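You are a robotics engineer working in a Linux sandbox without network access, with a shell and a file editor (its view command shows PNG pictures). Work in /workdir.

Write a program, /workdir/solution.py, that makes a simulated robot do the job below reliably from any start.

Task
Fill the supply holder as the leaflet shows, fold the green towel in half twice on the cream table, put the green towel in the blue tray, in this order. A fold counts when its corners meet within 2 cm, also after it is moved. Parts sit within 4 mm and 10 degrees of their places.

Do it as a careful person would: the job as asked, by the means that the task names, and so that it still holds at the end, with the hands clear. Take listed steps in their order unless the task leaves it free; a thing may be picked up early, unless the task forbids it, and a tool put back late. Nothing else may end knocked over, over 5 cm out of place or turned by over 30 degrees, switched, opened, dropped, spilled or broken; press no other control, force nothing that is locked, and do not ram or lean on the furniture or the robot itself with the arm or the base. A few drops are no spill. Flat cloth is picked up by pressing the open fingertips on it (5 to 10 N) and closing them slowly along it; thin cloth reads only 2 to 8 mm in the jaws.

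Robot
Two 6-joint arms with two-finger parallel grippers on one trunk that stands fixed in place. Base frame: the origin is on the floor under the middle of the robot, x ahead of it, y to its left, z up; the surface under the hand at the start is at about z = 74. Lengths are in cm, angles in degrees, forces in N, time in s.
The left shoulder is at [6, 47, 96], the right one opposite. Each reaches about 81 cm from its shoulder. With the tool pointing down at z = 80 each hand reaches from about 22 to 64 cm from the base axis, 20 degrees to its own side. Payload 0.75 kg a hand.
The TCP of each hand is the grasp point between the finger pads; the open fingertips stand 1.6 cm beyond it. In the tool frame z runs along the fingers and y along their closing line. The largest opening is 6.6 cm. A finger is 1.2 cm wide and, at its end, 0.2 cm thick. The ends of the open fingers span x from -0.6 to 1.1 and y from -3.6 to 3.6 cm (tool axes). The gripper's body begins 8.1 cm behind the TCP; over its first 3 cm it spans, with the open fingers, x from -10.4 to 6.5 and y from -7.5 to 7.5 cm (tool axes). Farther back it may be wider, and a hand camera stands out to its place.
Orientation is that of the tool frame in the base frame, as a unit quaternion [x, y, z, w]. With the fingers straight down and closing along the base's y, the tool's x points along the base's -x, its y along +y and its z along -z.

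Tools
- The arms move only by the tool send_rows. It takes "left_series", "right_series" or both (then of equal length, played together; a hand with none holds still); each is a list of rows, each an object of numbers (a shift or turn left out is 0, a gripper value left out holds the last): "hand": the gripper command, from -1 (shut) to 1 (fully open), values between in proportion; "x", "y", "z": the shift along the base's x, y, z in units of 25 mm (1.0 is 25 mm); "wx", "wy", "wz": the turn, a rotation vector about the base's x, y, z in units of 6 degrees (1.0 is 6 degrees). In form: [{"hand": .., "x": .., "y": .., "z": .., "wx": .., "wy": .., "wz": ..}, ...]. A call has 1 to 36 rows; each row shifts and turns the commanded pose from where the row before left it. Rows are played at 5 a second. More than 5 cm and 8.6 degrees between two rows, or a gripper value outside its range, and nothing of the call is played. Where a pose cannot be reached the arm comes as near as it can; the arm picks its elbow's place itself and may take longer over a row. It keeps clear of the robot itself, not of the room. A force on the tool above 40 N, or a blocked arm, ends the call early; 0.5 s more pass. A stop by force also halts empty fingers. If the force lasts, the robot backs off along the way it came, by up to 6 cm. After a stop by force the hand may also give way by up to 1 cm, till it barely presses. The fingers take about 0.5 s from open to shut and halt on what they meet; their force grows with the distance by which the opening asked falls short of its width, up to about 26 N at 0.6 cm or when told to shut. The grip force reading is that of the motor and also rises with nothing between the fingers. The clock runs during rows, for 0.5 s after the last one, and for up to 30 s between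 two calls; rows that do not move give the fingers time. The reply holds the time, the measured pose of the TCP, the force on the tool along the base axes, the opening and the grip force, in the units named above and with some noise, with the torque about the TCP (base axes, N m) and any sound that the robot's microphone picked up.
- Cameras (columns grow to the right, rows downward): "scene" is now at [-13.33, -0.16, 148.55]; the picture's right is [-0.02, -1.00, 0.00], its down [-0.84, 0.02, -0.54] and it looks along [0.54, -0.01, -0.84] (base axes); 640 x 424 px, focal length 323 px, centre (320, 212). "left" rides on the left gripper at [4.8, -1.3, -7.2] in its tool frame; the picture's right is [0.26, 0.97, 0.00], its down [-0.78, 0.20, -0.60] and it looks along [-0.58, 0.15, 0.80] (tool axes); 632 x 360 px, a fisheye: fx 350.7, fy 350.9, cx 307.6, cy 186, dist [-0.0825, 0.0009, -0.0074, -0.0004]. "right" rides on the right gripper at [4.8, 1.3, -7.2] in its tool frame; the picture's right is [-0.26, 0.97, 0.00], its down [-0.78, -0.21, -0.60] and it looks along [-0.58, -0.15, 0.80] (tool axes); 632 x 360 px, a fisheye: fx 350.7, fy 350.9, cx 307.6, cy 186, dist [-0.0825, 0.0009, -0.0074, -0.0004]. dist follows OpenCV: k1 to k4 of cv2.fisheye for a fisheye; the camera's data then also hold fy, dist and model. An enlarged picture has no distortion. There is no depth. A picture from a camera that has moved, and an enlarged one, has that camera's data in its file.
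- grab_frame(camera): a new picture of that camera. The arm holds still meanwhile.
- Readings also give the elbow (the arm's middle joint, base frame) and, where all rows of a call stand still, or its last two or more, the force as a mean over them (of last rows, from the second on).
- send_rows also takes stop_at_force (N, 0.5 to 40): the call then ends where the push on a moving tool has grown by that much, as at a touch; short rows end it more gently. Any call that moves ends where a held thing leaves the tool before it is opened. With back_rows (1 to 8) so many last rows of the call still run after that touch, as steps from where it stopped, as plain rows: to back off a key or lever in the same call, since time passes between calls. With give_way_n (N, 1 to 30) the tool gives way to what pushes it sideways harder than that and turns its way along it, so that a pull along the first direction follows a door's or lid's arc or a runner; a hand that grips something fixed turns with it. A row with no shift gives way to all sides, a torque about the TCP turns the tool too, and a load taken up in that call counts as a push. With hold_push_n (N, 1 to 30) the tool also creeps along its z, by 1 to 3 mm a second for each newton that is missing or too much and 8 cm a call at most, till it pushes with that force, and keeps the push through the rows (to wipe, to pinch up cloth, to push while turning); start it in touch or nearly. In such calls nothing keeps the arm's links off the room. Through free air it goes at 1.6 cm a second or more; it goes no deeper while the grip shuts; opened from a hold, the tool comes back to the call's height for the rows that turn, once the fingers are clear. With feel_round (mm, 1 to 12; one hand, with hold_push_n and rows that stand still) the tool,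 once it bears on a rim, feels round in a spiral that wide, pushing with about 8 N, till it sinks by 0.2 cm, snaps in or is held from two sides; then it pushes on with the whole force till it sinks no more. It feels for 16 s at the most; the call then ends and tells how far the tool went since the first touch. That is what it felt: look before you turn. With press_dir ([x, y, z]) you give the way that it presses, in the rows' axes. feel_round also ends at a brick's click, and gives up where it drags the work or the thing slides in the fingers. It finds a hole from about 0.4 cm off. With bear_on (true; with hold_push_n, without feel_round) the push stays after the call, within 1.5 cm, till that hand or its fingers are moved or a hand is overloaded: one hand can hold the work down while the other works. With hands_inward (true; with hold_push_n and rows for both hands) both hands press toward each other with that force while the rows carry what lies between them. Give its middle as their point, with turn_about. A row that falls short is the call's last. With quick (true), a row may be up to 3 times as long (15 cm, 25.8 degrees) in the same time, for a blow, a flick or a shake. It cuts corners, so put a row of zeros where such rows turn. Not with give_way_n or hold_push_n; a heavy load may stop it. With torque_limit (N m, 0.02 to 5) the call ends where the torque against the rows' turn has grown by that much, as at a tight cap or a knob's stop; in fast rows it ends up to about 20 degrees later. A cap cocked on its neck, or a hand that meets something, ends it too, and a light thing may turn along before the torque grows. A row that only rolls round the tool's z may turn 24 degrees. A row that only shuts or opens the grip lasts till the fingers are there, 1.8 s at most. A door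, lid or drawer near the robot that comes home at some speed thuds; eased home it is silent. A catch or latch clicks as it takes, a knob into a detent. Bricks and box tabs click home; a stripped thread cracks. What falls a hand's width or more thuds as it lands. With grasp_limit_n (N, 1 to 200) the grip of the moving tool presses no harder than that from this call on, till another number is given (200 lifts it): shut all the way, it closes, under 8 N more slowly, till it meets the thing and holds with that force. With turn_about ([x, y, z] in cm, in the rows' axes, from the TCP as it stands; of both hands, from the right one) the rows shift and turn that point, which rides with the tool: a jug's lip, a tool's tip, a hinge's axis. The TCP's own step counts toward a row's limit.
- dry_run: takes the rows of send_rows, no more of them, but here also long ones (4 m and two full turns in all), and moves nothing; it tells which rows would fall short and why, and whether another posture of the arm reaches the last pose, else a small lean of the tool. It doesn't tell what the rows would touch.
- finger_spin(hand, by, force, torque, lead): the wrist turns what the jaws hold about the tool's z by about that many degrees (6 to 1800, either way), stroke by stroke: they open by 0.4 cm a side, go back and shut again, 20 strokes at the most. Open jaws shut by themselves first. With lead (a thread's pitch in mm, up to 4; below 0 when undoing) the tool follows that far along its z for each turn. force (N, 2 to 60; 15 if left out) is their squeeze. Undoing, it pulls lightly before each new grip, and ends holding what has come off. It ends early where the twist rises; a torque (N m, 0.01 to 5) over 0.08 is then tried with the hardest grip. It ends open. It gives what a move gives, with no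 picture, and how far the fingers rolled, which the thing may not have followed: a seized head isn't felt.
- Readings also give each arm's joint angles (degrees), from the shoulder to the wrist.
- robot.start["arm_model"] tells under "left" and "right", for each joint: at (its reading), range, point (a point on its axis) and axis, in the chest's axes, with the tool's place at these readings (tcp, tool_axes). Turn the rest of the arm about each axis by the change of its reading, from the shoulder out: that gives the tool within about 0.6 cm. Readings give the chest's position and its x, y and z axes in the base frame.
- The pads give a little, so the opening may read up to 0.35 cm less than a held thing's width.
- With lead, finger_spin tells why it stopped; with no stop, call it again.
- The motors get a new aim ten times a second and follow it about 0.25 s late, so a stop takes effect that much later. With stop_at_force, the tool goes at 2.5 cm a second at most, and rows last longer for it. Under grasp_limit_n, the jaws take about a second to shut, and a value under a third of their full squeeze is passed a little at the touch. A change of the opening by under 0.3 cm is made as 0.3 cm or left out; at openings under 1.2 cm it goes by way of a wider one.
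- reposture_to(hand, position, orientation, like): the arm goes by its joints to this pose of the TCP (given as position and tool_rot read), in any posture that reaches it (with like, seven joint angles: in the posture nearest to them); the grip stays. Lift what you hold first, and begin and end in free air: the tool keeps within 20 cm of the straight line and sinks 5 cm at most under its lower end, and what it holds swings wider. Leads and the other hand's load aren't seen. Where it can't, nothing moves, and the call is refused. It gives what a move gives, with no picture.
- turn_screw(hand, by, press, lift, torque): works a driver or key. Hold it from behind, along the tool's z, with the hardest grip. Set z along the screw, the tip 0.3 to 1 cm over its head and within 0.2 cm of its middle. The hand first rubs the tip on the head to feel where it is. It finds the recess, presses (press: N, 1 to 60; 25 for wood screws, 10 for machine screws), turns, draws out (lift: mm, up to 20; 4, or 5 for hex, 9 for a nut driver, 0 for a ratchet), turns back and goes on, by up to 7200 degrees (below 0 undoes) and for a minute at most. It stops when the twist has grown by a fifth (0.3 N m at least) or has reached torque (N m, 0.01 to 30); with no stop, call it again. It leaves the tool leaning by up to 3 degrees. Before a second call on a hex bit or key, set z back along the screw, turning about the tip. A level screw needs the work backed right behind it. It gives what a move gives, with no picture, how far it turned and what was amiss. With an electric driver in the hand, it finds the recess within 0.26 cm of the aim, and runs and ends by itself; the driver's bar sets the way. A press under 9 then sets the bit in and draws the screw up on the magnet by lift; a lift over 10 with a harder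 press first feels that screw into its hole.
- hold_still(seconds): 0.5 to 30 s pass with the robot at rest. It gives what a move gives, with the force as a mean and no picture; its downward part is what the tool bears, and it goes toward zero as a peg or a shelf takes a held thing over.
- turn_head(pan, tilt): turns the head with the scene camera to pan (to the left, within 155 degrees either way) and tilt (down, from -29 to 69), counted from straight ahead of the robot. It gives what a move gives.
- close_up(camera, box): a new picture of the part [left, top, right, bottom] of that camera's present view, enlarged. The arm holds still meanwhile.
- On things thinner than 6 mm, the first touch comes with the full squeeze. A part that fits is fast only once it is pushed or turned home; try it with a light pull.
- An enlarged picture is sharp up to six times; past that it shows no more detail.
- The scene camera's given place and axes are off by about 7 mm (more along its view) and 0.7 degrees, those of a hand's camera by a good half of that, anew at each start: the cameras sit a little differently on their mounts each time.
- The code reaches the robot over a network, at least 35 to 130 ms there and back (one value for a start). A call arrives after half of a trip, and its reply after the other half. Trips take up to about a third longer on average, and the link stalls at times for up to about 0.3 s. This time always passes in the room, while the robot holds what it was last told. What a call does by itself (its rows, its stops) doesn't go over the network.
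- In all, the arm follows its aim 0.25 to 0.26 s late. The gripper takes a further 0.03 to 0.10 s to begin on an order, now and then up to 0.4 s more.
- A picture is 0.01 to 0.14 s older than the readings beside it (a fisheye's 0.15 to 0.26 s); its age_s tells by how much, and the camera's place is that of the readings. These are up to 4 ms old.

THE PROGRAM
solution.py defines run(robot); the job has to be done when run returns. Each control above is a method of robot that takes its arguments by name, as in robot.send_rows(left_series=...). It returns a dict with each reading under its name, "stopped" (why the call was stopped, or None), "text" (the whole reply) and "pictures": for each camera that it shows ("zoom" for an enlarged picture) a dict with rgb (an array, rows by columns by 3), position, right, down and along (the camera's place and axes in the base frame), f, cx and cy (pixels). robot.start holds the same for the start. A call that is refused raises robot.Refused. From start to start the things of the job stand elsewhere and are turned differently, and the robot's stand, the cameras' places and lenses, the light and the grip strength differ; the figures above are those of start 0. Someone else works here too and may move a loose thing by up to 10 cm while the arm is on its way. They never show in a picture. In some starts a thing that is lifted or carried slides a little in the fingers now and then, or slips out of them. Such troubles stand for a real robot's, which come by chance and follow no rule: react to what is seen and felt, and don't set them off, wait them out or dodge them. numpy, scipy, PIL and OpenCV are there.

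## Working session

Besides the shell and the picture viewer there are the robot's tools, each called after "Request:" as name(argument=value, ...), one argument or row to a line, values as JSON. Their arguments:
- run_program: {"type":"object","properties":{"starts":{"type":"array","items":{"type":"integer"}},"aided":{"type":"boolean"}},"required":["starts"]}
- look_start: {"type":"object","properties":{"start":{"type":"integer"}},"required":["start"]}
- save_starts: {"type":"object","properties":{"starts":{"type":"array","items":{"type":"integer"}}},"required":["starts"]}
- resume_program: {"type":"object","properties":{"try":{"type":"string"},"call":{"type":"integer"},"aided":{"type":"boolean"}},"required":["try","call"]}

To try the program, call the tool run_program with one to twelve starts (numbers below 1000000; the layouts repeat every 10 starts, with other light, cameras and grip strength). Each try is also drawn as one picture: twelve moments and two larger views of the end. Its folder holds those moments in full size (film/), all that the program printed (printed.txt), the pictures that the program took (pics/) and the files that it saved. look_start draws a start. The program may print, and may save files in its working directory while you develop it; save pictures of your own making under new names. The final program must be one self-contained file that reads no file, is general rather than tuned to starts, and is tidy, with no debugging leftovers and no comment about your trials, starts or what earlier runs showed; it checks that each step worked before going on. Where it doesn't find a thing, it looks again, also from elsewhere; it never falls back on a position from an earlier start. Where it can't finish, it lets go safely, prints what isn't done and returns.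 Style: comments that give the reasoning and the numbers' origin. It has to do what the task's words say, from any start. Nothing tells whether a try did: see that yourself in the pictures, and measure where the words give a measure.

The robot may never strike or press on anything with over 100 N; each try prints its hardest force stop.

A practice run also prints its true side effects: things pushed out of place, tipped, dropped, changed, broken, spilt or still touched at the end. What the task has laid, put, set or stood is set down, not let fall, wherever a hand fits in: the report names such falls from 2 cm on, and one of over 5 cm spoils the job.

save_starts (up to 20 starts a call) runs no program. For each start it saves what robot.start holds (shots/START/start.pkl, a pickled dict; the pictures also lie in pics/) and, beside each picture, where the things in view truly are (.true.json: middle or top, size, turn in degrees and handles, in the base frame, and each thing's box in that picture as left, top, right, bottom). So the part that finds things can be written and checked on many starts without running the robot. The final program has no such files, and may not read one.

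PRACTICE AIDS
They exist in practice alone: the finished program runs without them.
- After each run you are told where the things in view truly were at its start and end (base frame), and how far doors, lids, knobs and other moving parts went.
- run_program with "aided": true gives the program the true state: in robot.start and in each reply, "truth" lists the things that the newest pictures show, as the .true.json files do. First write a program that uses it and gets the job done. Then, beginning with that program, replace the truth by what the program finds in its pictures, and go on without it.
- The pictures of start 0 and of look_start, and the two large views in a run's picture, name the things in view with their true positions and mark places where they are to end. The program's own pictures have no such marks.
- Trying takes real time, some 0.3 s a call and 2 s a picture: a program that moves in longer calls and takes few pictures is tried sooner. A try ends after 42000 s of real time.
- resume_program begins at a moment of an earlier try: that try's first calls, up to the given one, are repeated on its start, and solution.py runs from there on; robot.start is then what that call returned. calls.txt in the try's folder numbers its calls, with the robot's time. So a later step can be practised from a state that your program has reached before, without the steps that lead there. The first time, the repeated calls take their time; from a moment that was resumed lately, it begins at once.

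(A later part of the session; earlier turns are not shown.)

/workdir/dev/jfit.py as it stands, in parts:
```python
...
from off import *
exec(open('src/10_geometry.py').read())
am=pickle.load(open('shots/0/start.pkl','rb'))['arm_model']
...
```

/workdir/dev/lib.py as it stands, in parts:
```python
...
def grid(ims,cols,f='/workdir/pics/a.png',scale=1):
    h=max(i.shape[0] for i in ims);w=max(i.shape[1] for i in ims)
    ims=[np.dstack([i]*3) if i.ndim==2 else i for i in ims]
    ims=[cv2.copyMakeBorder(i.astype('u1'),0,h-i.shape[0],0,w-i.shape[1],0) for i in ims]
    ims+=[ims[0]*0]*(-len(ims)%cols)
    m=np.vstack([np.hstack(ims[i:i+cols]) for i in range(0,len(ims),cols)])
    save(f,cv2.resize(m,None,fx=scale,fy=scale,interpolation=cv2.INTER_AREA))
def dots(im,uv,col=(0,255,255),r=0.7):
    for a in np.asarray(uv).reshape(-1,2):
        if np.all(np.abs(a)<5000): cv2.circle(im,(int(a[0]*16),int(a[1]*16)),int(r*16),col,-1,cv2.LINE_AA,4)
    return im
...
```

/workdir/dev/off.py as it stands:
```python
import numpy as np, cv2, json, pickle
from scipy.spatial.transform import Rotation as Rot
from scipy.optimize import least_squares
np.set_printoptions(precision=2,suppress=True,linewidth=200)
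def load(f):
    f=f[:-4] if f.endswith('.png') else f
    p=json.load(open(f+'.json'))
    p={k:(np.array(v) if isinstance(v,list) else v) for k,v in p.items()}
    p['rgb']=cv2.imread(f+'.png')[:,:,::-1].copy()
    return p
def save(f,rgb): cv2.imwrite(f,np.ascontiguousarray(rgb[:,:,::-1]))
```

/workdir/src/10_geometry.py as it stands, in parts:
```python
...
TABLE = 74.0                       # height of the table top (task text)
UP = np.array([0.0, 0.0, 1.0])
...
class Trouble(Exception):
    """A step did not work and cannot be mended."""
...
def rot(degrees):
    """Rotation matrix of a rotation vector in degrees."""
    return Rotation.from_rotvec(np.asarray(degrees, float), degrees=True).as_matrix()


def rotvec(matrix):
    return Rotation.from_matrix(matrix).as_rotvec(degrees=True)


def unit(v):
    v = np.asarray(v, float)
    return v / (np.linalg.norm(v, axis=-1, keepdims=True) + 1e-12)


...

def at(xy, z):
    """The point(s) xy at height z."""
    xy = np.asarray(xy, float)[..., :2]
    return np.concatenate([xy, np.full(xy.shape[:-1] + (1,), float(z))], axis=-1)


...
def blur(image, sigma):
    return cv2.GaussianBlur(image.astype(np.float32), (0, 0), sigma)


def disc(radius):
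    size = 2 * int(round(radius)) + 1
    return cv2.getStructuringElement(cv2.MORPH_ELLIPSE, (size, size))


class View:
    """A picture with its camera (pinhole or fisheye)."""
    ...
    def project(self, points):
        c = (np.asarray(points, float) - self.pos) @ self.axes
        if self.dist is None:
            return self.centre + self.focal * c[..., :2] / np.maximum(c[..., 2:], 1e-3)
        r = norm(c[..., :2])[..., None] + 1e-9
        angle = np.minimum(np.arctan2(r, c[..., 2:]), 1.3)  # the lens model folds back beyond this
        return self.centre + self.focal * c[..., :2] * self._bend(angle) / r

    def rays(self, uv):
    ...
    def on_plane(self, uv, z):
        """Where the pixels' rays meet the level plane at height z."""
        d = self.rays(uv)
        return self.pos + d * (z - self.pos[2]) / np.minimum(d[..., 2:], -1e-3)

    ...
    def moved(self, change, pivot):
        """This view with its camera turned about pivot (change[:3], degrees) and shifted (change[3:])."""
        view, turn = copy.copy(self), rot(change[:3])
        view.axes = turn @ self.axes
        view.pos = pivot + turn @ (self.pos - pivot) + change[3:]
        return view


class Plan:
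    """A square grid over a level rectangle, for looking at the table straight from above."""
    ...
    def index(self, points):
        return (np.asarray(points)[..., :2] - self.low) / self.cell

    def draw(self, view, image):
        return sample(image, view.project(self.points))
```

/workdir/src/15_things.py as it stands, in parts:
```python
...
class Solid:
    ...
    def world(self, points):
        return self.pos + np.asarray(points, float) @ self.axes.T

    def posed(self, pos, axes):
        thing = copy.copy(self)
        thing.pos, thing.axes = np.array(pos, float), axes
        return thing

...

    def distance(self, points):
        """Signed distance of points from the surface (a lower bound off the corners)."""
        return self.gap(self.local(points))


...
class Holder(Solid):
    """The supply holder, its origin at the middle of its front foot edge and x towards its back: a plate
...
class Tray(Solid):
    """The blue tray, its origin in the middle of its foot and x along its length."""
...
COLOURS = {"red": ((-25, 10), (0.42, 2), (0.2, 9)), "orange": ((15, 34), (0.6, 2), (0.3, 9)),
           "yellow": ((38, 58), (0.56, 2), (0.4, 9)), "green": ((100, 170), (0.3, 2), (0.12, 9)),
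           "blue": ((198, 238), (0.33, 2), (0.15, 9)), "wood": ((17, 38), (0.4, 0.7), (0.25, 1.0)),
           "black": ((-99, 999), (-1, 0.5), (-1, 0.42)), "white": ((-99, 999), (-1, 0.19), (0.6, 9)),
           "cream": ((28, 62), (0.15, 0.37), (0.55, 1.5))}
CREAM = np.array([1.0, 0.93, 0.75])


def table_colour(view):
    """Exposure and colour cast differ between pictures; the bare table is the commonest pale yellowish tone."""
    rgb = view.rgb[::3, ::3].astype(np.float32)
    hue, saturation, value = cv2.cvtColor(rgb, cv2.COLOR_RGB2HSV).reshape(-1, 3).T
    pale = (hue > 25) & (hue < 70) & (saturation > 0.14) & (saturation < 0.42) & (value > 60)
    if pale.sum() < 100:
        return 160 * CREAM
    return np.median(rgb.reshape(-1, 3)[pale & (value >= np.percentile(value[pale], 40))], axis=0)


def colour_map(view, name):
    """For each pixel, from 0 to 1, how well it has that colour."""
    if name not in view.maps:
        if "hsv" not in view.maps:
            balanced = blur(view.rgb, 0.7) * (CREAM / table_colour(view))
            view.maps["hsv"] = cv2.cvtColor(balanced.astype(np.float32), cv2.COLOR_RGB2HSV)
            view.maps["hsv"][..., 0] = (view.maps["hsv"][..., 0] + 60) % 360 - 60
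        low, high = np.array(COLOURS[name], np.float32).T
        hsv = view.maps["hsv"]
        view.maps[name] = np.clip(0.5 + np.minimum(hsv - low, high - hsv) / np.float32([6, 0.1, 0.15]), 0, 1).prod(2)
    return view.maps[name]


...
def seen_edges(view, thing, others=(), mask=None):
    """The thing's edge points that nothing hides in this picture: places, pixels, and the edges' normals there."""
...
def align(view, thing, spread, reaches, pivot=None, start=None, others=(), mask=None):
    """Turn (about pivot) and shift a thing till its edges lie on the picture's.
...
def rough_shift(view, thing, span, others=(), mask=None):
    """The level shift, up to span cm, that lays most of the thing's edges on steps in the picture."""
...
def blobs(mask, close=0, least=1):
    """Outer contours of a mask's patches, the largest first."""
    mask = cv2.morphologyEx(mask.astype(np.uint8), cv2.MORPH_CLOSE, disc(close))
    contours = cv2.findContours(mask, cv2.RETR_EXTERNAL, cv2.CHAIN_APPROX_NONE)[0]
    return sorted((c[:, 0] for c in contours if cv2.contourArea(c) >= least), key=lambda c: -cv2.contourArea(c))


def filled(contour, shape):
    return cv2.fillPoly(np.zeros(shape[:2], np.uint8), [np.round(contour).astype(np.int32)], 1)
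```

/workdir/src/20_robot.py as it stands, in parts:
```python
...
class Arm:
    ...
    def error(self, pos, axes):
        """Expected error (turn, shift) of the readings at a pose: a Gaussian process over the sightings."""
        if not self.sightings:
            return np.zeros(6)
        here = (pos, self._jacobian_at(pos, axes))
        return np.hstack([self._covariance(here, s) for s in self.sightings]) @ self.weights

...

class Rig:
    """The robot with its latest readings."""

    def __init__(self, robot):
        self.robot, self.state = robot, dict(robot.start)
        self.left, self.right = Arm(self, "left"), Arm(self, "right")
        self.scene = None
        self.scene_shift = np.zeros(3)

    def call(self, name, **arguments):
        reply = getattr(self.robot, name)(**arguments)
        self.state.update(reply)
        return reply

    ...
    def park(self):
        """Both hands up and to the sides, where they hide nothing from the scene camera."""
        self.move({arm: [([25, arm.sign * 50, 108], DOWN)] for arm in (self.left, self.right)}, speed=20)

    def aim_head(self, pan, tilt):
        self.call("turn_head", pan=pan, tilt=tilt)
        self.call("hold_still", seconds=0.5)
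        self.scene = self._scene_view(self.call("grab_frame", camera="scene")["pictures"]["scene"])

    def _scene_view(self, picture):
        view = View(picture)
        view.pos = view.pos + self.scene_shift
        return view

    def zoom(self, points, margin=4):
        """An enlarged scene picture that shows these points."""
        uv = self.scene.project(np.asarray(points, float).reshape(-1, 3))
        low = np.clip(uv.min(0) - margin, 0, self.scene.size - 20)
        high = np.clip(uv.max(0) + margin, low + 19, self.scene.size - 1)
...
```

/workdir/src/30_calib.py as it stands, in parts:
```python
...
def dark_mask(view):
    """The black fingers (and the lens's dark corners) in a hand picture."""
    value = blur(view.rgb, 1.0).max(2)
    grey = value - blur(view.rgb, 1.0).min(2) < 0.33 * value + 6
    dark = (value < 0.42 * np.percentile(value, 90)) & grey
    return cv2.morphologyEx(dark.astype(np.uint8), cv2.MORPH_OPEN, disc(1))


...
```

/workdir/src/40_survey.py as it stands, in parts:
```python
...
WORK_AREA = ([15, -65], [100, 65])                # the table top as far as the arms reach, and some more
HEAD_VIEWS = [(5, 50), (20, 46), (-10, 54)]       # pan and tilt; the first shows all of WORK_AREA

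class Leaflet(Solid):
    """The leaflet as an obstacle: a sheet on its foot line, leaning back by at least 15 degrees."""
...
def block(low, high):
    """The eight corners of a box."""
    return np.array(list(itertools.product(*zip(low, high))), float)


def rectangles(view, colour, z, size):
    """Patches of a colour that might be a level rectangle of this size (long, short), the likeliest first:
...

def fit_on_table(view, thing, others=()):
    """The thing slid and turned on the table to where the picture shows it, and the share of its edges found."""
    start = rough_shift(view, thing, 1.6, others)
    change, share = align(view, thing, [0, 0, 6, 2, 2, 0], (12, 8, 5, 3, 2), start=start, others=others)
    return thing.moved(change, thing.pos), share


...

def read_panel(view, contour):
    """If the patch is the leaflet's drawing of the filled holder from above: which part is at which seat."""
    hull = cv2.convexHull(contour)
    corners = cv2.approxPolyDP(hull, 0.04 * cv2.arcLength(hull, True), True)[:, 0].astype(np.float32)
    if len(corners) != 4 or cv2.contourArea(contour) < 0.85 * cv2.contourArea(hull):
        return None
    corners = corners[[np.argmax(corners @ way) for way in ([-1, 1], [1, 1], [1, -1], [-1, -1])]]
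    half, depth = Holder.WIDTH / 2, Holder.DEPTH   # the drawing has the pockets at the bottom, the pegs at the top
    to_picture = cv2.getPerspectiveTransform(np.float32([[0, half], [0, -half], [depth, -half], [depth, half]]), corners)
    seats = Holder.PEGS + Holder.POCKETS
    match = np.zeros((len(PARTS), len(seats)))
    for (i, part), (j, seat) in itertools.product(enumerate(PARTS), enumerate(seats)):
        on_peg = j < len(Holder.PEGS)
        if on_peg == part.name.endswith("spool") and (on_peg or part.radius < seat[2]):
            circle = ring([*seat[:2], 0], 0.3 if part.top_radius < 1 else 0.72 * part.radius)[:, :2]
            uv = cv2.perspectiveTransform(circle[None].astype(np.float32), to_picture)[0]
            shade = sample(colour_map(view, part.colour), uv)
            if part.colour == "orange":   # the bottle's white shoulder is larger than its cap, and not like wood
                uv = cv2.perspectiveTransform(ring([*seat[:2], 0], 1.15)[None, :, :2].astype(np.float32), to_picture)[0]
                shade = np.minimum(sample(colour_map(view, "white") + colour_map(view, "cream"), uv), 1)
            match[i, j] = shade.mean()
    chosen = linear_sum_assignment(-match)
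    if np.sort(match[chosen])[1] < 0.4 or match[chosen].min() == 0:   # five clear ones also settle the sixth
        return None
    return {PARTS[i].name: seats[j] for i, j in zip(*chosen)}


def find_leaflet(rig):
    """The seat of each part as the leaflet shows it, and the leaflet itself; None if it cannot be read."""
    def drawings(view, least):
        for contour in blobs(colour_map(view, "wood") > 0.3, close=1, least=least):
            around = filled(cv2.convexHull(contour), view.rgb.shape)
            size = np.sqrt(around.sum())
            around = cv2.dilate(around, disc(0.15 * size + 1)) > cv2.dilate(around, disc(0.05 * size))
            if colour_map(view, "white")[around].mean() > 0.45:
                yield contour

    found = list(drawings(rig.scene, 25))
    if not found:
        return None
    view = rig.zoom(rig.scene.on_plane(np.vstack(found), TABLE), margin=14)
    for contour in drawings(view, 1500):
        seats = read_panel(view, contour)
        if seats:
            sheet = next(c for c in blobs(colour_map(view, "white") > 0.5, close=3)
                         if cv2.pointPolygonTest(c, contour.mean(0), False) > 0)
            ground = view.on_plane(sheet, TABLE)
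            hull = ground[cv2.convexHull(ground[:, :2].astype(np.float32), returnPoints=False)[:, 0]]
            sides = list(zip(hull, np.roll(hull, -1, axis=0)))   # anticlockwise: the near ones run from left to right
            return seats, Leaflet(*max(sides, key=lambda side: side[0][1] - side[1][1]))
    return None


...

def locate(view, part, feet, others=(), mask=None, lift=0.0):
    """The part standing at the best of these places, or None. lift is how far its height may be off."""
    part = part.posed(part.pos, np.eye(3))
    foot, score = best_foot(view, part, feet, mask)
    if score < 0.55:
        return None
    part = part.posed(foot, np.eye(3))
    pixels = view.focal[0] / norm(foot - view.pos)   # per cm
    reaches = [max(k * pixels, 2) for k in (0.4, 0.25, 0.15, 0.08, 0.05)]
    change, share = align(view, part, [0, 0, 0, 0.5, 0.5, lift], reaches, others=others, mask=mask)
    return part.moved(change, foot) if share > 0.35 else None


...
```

View /workdir/pics/a.png

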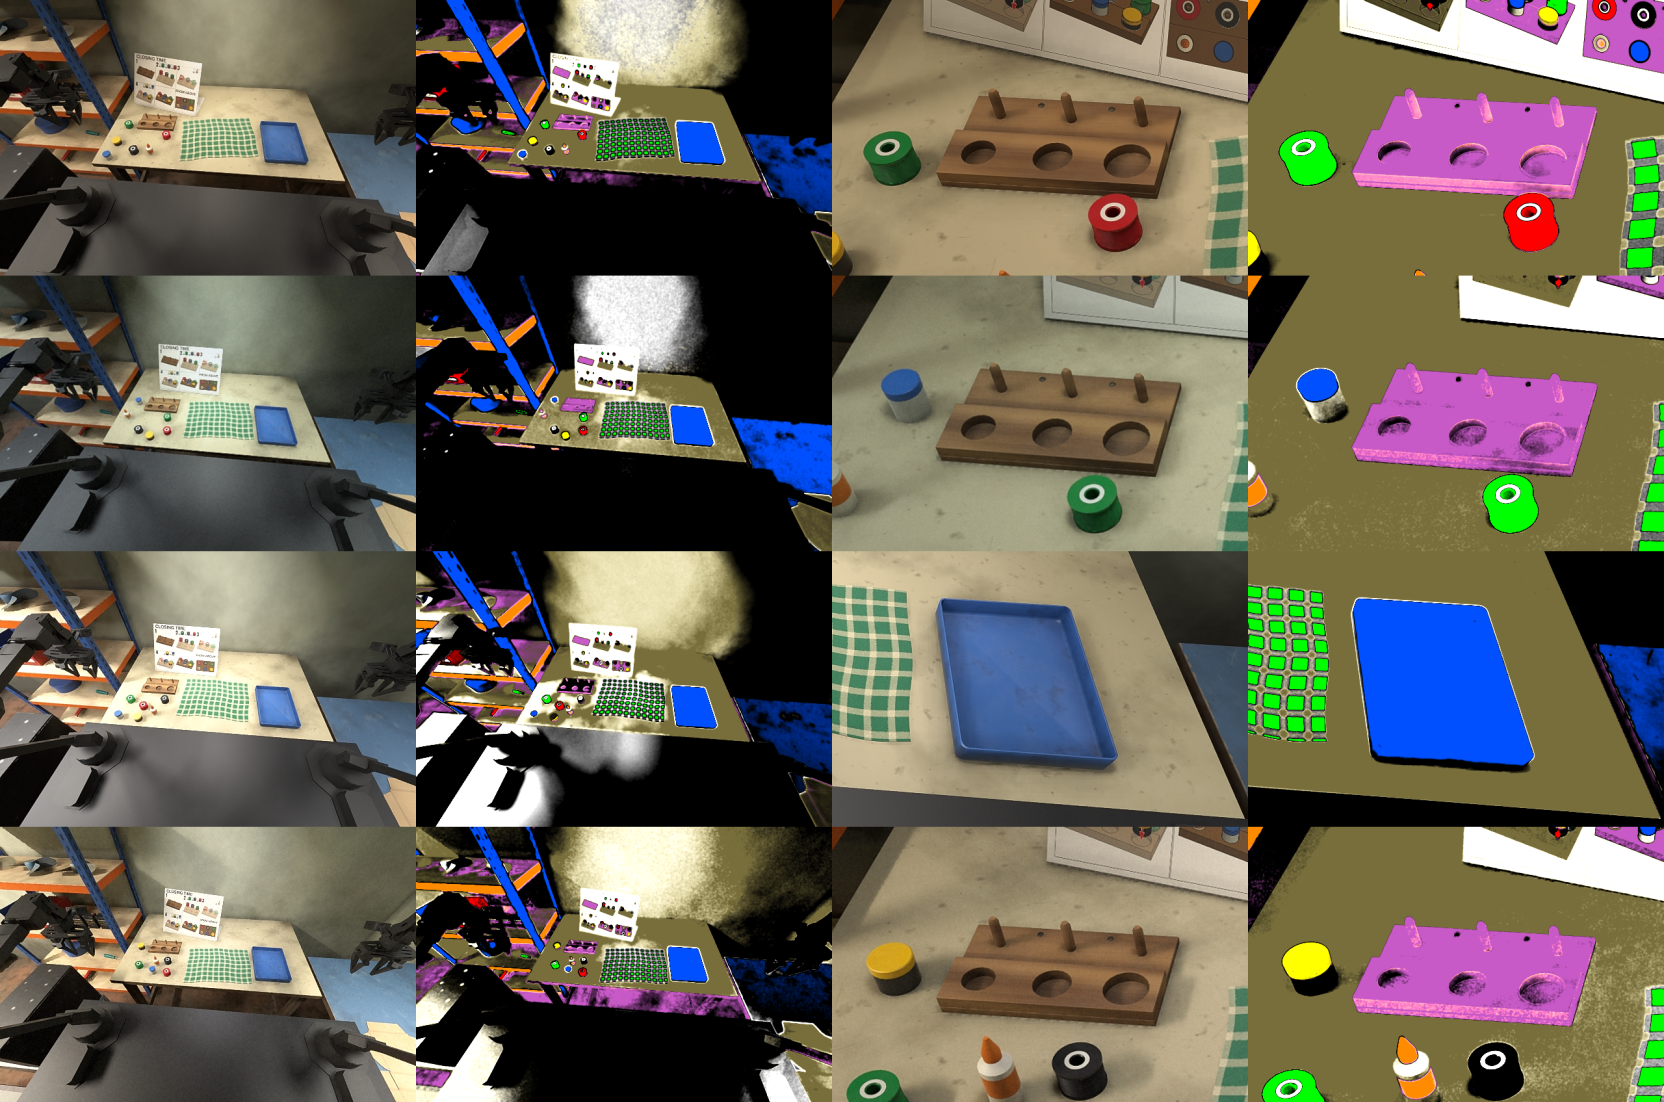

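```bash
cd /workdir; python3 - <<'E'
exec(open('/workdir/dev/lib.py').read())
ims=[]
for s in (102,114,117,101,112,113,115):
    z=View(load(f'runs/025_start{s}/pics/006_zoom'))
    middle,axes=rectangles(z,'wood',75,[21,12.24])[0]
    for way in [axes @ rot([0, 0, turn]) for turn in (90, -90)]:
        h,sh=fit_on_table(z,Holder(middle - way[:, 0] * 6.12, way)); 
        ch,sh2=align(z,h,[1,1,6,2,2,1],(4,3,2))
        print(s,h.pos,rotvec(h.axes)[2].round(1),round(sh,2),ch,round(sh2,2))
        if way[0,0]>0: ims.append(dots(z.rgb.copy(),seen_edges(z,h)[1]))
grid(ims[:2],2)
E
```

```text
102 [53.54 36.14 74.  ] -0.8 0.29 [-0.25  0.56  0.96  1.85  0.69 -2.04] 0.78
102 [65.35 36.15 74.  ] -179.6 0.29 [-0.02  0.37 -0.   -0.46 -0.16  0.43] 0.31
114 [48.68 36.41 74.  ] -0.5 0.49 [ 0.42  0.49  0.28  0.84  0.38 -0.92] 0.75
114 [60.57 36.93 74.  ] 179.5 0.3 [-0.22 -0.95 -0.23  0.07 -0.04  0.12] 0.3
117 [57.71 36.98 74.  ] -0.2 0.36 [ 0.19  0.57  0.29  1.18  0.5  -1.22] 0.78
117 [69.46 37.62 74.  ] 179.9 0.28 [-0.24 -0.61 -0.23 -0.21 -0.14  0.36] 0.3
101 [50.19 37.62 74.  ] -0.4 0.53 [ 0.67 -0.27  0.58 -0.47 -0.25  0.51] 0.82
101 [61.38 37.08 74.  ] 179.2 0.28 [-0.07  0.58  0.17  0.27  0.12 -0.31] 0.32
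112 [53.72 36.49 74.  ] -0.1 0.73 [-0.01  0.34  0.03  0.19  0.09 -0.18] 0.75
112 [67.21 35.73 74.  ] 180.0 0.23 [-0.6  -0.61 -0.53  0.09 -0.03  0.03] 0.24
113 [50.48 36.84 74.  ] 0.2 0.73 [-0.07 -0.17 -0.05 -0.19 -0.1   0.2 ] 0.77
113 [61.59 37.46 74.  ] -179.7 0.19 [ 0.28  0.05  0.24 -0.49 -0.13  0.49] 0.23
115 [48.31 36.29 74.  ] 0.4 0.67 [-0.16  0.74 -0.19 -0.57 -0.27  0.7 ] 0.78
115 [60.14 35.97 74.  ] 179.8 0.15 [-0.89 -0.57 -0.19 -0.39 -0.24  0.56] 0.2
```

View /workdir/pics/a.png

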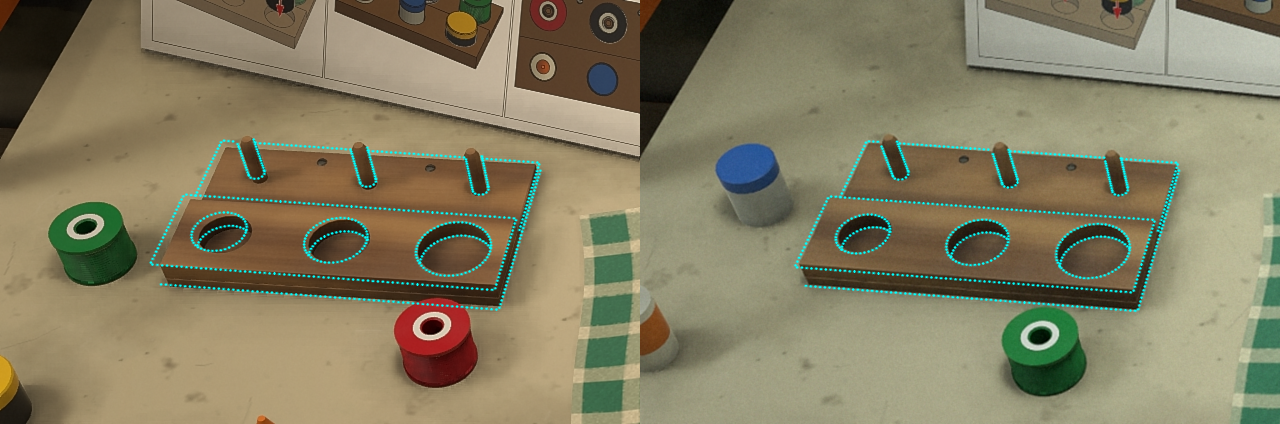

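```bash
cd /workdir; python3 - <<'E'
s=open('src/15_things.py').read()
a=s.index('def table_colour'); b=s.index("        low, high = np.array(COLOURS")
s=s[:a]+'''def table_colour(view):
    """Exposure and colour cast differ between pictures; the bare table is the commonest pale yellowish tone."""
    uv = np.dstack(np.meshgrid(np.arange(0, view.size[0], 4), np.arange(0, view.size[1], 4)))
    rgb = view.rgb[::4, ::4].astype(np.float32)
    hue, saturation, value = cv2.cvtColor(rgb, cv2.COLOR_RGB2HSV).transpose(2, 0, 1)
    pale = (hue > 25) & (hue < 70) & (saturation > 0.14) & (saturation < 0.42) & (value > 50)
    pale &= view.rays(uv)[..., 2] < -0.6   # flatter rays meet the leaflet or the wall
    if pale.sum() < 60:
        return 160 * CREAM
    return np.median(rgb[pale & (value >= np.percentile(value[pale], 30))], axis=0)


def colour_map(view, name):
    """For each pixel, from 0 to 1, how well it has that colour."""
    if name not in view.maps:
        if "hsv" not in view.maps:
            balanced = blur(view.rgb, 0.7) * (CREAM / view.maps.get("table", table_colour(view)))
            view.maps["hsv"] = cv2.cvtColor(balanced.astype(np.float32), cv2.COLOR_RGB2HSV)
            view.maps["hsv"][..., 0] = (view.maps["hsv"][..., 0] + 60) % 360 - 60
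'''+s[b:]
s=s.replace("CREAM = np.array([1.0, 0.93, 0.75])","CREAM, PAPER = np.array([1.0, 0.93, 0.75]), np.array([1.1, 1.05, 0.96])   # table and leaflet in the same light")
s=s.replace('''    def distance(self''','''    def levelled(self):
        """The thing flat on the table, with the same heading."""
        return self.posed(at(self.pos, TABLE), rot([0, 0, heading(self.axes[:, 0])]))

    def distance(self''')
open('src/15_things.py','w').write(s)
s=open('src/10_geometry.py').read()
s=s.replace('''def at(xy''','''def heading(v):
    return np.degrees(np.arctan2(v[1], v[0]))


def at(xy''')
open('src/10_geometry.py','w').write(s)
s=open('src/20_robot.py').read()
a=s.index("    def aim_head"); 
s=s[:a]+'''    def aim_head(self, pan, tilt):
        self.call("turn_head", pan=pan, tilt=tilt)
        self.call("hold_still", seconds=0.5)
        self.frame = View(self.call("grab_frame", camera="scene")["pictures"]["scene"])

    def zoom(self, points, margin=4):
        """An enlarged scene picture that shows these points."""
        frame = self.frame.moved(self.scene_error, SCENE_PIVOT)
        uv = frame.project(np.asarray(points, float).reshape(-1, 3))
        low = np.clip(uv.min(0) - margin, 0, frame.size - 20)
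        high = np.clip(uv.max(0) + margin, low + 19, frame.size - 1)
        reply = self.call("close_up", camera="scene", box=[int(v) for v in np.r_[low, high]])
        return View(reply["pictures"]["zoom"]).moved(self.scene_error, SCENE_PIVOT)
'''
s=s.replace('''        self.scene = None
        self.scene_shift = np.zeros(3)
''','''        self.frame = None                 # the scene camera's whole view, for aiming its enlargements
        self.scene_error = np.zeros(6)    # its true less its given place: turn about SCENE_PIVOT, shift
''')
s=s.replace('''class Rig:''','''SCENE_PIVOT = np.array([50.0, 0.0, TABLE])


class Rig:''')
open('src/20_robot.py','w').write(s)

s=open('src/40_survey.py').read()
s=s.replace('''HEAD_VIEWS =''','''OVERVIEW = [[22, 56, TABLE], [22, -50, TABLE], [90, 60, TABLE + 14], [90, -50, TABLE]]
HEAD_VIEWS =''')
a=s.index("def fit_on_table"); b=s.index("def read_panel")
s=s[:a]+'''def fit_in_scene(view, thing):
    """The thing moved to where a scene picture shows it, and the share of its edges found there.

    Its known size tells its distance, so its height over the table shows the camera's own error.
    """
    start = rough_shift(view, thing, 1.6)
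    change, share = align(view, thing, [0.5, 0.5, 6, 2, 2, 1.5], (12, 8, 6, 4, 3, 2), start=start)
    return thing.moved(change, thing.pos), share


def find_holder(rig, overview):
    size = [Holder.WIDTH, Holder.DEPTH]
    for middle, _ in rectangles(overview, "wood", TABLE + 1, size)[:3]:
        view = rig.zoom(middle + block([-11, -15, 0], [11, 15, 4]))
        for middle, axes in rectangles(view, "wood", TABLE + 1, size)[:1]:
            ways = [axes @ rot([0, 0, turn]) for turn in (90, -90)]
            holder, share = max((fit_in_scene(view, Holder(middle - way[:, 0] * size[1] / 2, way)) for way in ways),
                                key=lambda fit: fit[1])
            if share > 0.5:
                return holder
    return None


def find_tray(rig, overview):
    for middle, _ in rectangles(overview, "blue", TABLE + 2, 2 * Tray.HALF + 1)[:2]:
        view = rig.zoom(middle + block([-19, -16, 0], [19, 16, 4]))
        for middle, axes in rectangles(view, "blue", TABLE + 2, 2 * Tray.HALF + 1)[:1]:
            tray, share = fit_in_scene(view, Tray(middle, axes))
            if share > 0.4:
                return tray
    return None


def find_table_edge(rig, overview):
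    """x of the table's near edge in front of the robot, or of as much of it as the robot's stand lets be seen."""
    plan = Plan([15, -22], [60, 22], 0.25, TABLE)
    top = cv2.morphologyEx((plan.draw(overview, colour_map(overview, "cream")) > 0.5).astype(np.uint8), cv2.MORPH_OPEN, disc(1))
    return plan.low[0] + plan.cell * np.percentile(top.argmax(1)[top.any(1)], 30) if top.any() else None


'''+s[b:]
a=s.index("def find_leaflet"); b=s.index("def locate")
s=s[:a]+'''def find_leaflet(rig, overview):
    """The seat of each part as the leaflet shows it, and the leaflet itself; None if it cannot be read."""
    def drawings(view, least):
        for contour in blobs(colour_map(view, "wood") > 0.3, close=1, least=least):
            shape = filled(cv2.convexHull(contour), view.rgb.shape)
            size = np.sqrt(shape.sum())
            around = cv2.dilate(shape, disc(0.15 * size + 1)) > cv2.dilate(shape, disc(0.05 * size))
            if colour_map(view, "white")[around].mean() > 0.4:
                yield contour

    found = list(drawings(overview, 60))
    if not found:
        return None
    view = rig.zoom(overview.on_plane(np.vstack(found), TABLE), margin=18)
    pixels = view.rgb.reshape(-1, 3)
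    view.maps["table"] = np.median(pixels[pixels.min(1) > np.median(pixels.min(1))], axis=0) * CREAM / PAPER
    for contour in drawings(view, 1000):
        seats = read_panel(view, contour)
        if seats:
            sheet = max(blobs(colour_map(view, "white") > 0.5, close=3),
                        key=lambda c: cv2.pointPolygonTest(c, contour.mean(0), True))
            ground = view.on_plane(sheet, TABLE)
            hull = ground[cv2.convexHull(ground[:, :2].astype(np.float32), returnPoints=False)[:, 0]]
            sides = list(zip(hull, np.roll(hull, -1, axis=0)))   # anticlockwise: the near ones run from left to right
            return seats, Leaflet(*max(sides, key=lambda side: side[0][1] - side[1][1]))
    return None


def look_for(rig, finder, what, overview=None):
    """Run a finder on a picture of the table; failing that, clear the view and try with the head turned."""
    found = finder(rig, overview or rig.zoom(OVERVIEW))
    for head in HEAD_VIEWS if found is None else ():
        rig.park()
        rig.aim_head(*head)
        found = finder(rig, rig.zoom(OVERVIEW))
        if found is not None:
            if head != HEAD_VIEWS[0]:
                rig.aim_head(*HEAD_VIEWS[0])
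            break
    if found is None:
        raise Trouble(f"cannot find {what}")
    return found


def level_scene(rig, holder, tray, eye):
    """Correct the scene camera, along its view and about the forward axis, so that both things stand on the table."""
    places = np.array([holder.world([Holder.DEPTH / 2, 0, 0]), tray.pos])
    along = unit(SCENE_PIVOT - eye)
    slopes = np.c_[np.radians(places[:, 1] - SCENE_PIVOT[1]), [along[2]] * 2]
    roll, shift = np.linalg.solve(slopes.T @ slopes + np.diag([0.1, 0.02]), slopes.T @ (TABLE - places[:, 2]))
    rig.scene_error = np.r_[roll, 0, 0, shift * along]
    return [thing.moved(rig.scene_error, SCENE_PIVOT).levelled() for thing in (holder, tray)]


'''+s[b:]
open('src/40_survey.py','w').write(s)
E
cat > dev/t_survey.py <<'E'
exec(open('/workdir/dev/lib.py').read())
class R:
    def zoom(self,p,margin=0): return self.z
for d in sorted(glob.glob('runs/025_*')):
    if '116' in d: continue
    r=R(); o=View(load(d+'/pics/005_scene')); r.z=View(load(d+'/pics/006_zoom'))
    h=find_holder(r,o); r.z=View(load(d+'/pics/007_zoom')); t=find_tray(r,o); r.z=View(load(d+'/pics/008_zoom')); l=find_leaflet(r,o)
    print(d[-3:],h.pos,t.pos,end=' -> '); h,t=level_scene(r,h,t,o.pos)
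    print(r.scene_error,h.pos,t.pos,l and ([v[1] for v in l[0].values()],l[1].pos,round(l[1].half)))
E
python3 dev/t_survey.py | sed 's/np.float64//g;s/array//g'
```

```text
101 [49.69 37.35 74.54] [ 45.99 -32.37  73.47] -> [-0.79  0.    0.   -0.01  0.    0.01] [49.68 37.35 74.  ] [ 45.97 -32.38  74.  ] ([7.28, 0, -7.28, 7.28, -7.28, 0], ([69. , 40.1, 74. ]), 15)
102 [55.43 36.84 71.92] [ 51.75 -32.89  71.98] -> [ 0.09  0.    0.   -1.69  0.02  2.04] [53.75 36.87 74.  ] [ 50.06 -32.87  74.  ] ([7.28, 0, -7.28, 7.28, -7.28, 0], ([69.69, 30.21, 74.  ]), 11)
112 [53.92 36.59 73.81] [ 49.97 -33.17  73.55] -> [-0.16  0.    0.   -0.28  0.    0.34] [53.64 36.59 74.  ] [ 49.69 -33.16  74.  ] ([7.28, 0, -7.28, 7.28, -7.28, 0], ([72.79, 41.92, 74.  ]), 11)
113 [50.29 36.73 74.21] [ 46.51 -32.98  74.14] -> [-0.06  0.    0.    0.15 -0.   -0.18] [50.43 36.73 74.  ] [ 46.66 -32.98  74.  ] ([7.28, 0, -7.28, 7.28, -7.28, 0], ([68.43, 19.19, 74.  ]), 16)
114 [49.53 36.8  73.06] [ 45.27 -32.96  72.35] -> [-0.48  0.    0.   -1.09  0.01  1.31] [48.45 36.81 74.  ] [ 44.18 -32.96  74.  ] None
115 [47.75 36.02 74.69] [ 44.   -33.76  74.76] -> [ 0.1   0.    0.    0.56 -0.01 -0.68] [48.31 36.02 74.  ] [ 44.56 -33.77  74.  ] ([7.28, 0, -7.28, 7.28, -7.28, 0], ([71.91, 47.01, 74.  ]), 10)
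117 [58.91 37.49 72.75] [ 55.26 -32.25  72.1 ] -> [-0.43  0.    0.   -1.32  0.02  1.6 ] [57.59 37.49 74.  ] [ 53.94 -32.24  74.  ] None
```

```bash
cd /workdir; python3 - <<'E'
s=open('src/40_survey.py').read()
s=s.replace('''            return seats, Leaflet(*max(sides, key=lambda side: side[0][1] - side[1][1]))
''','''            start, end = max(sides, key=lambda side: side[0][1] - side[1][1])
            way = unit(end - start)
            foot = (ground - start)[np.abs((ground - start) @ np.cross(UP, way)) < 2] @ way
            return seats, Leaflet(start + foot.min() * way, start + foot.max() * way)
''')
open('src/40_survey.py','w').write(s)
E
ls runs/024_start101/pics | grep png | head -20 | xargs; python3 - <<'E'
exec(open('/workdir/dev/lib.py').read())
ims=[]
for f in (sorted(glob.glob('runs/024_start101/pics/*_right.png'))[1],sorted(glob.glob('runs/024_start101/pics/*_left.png'))[1]):
    v=View(load(f)); im=v.rgb.copy(); ims+=[im,dark_mask(v)*255]
grid(ims,2)
E
```

```text
000_left.png 000_right.png 000_scene.png 005_scene.png 006_zoom.png 009_left.png 012_left.png 016_left.png 019_left.png 024_right.png 027_right.png 031_right.png 034_right.png 041_zoom.png 044_zoom.png 048_zoom.png 053_left.png 057_left.png 061_left.png 065_left.png
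```

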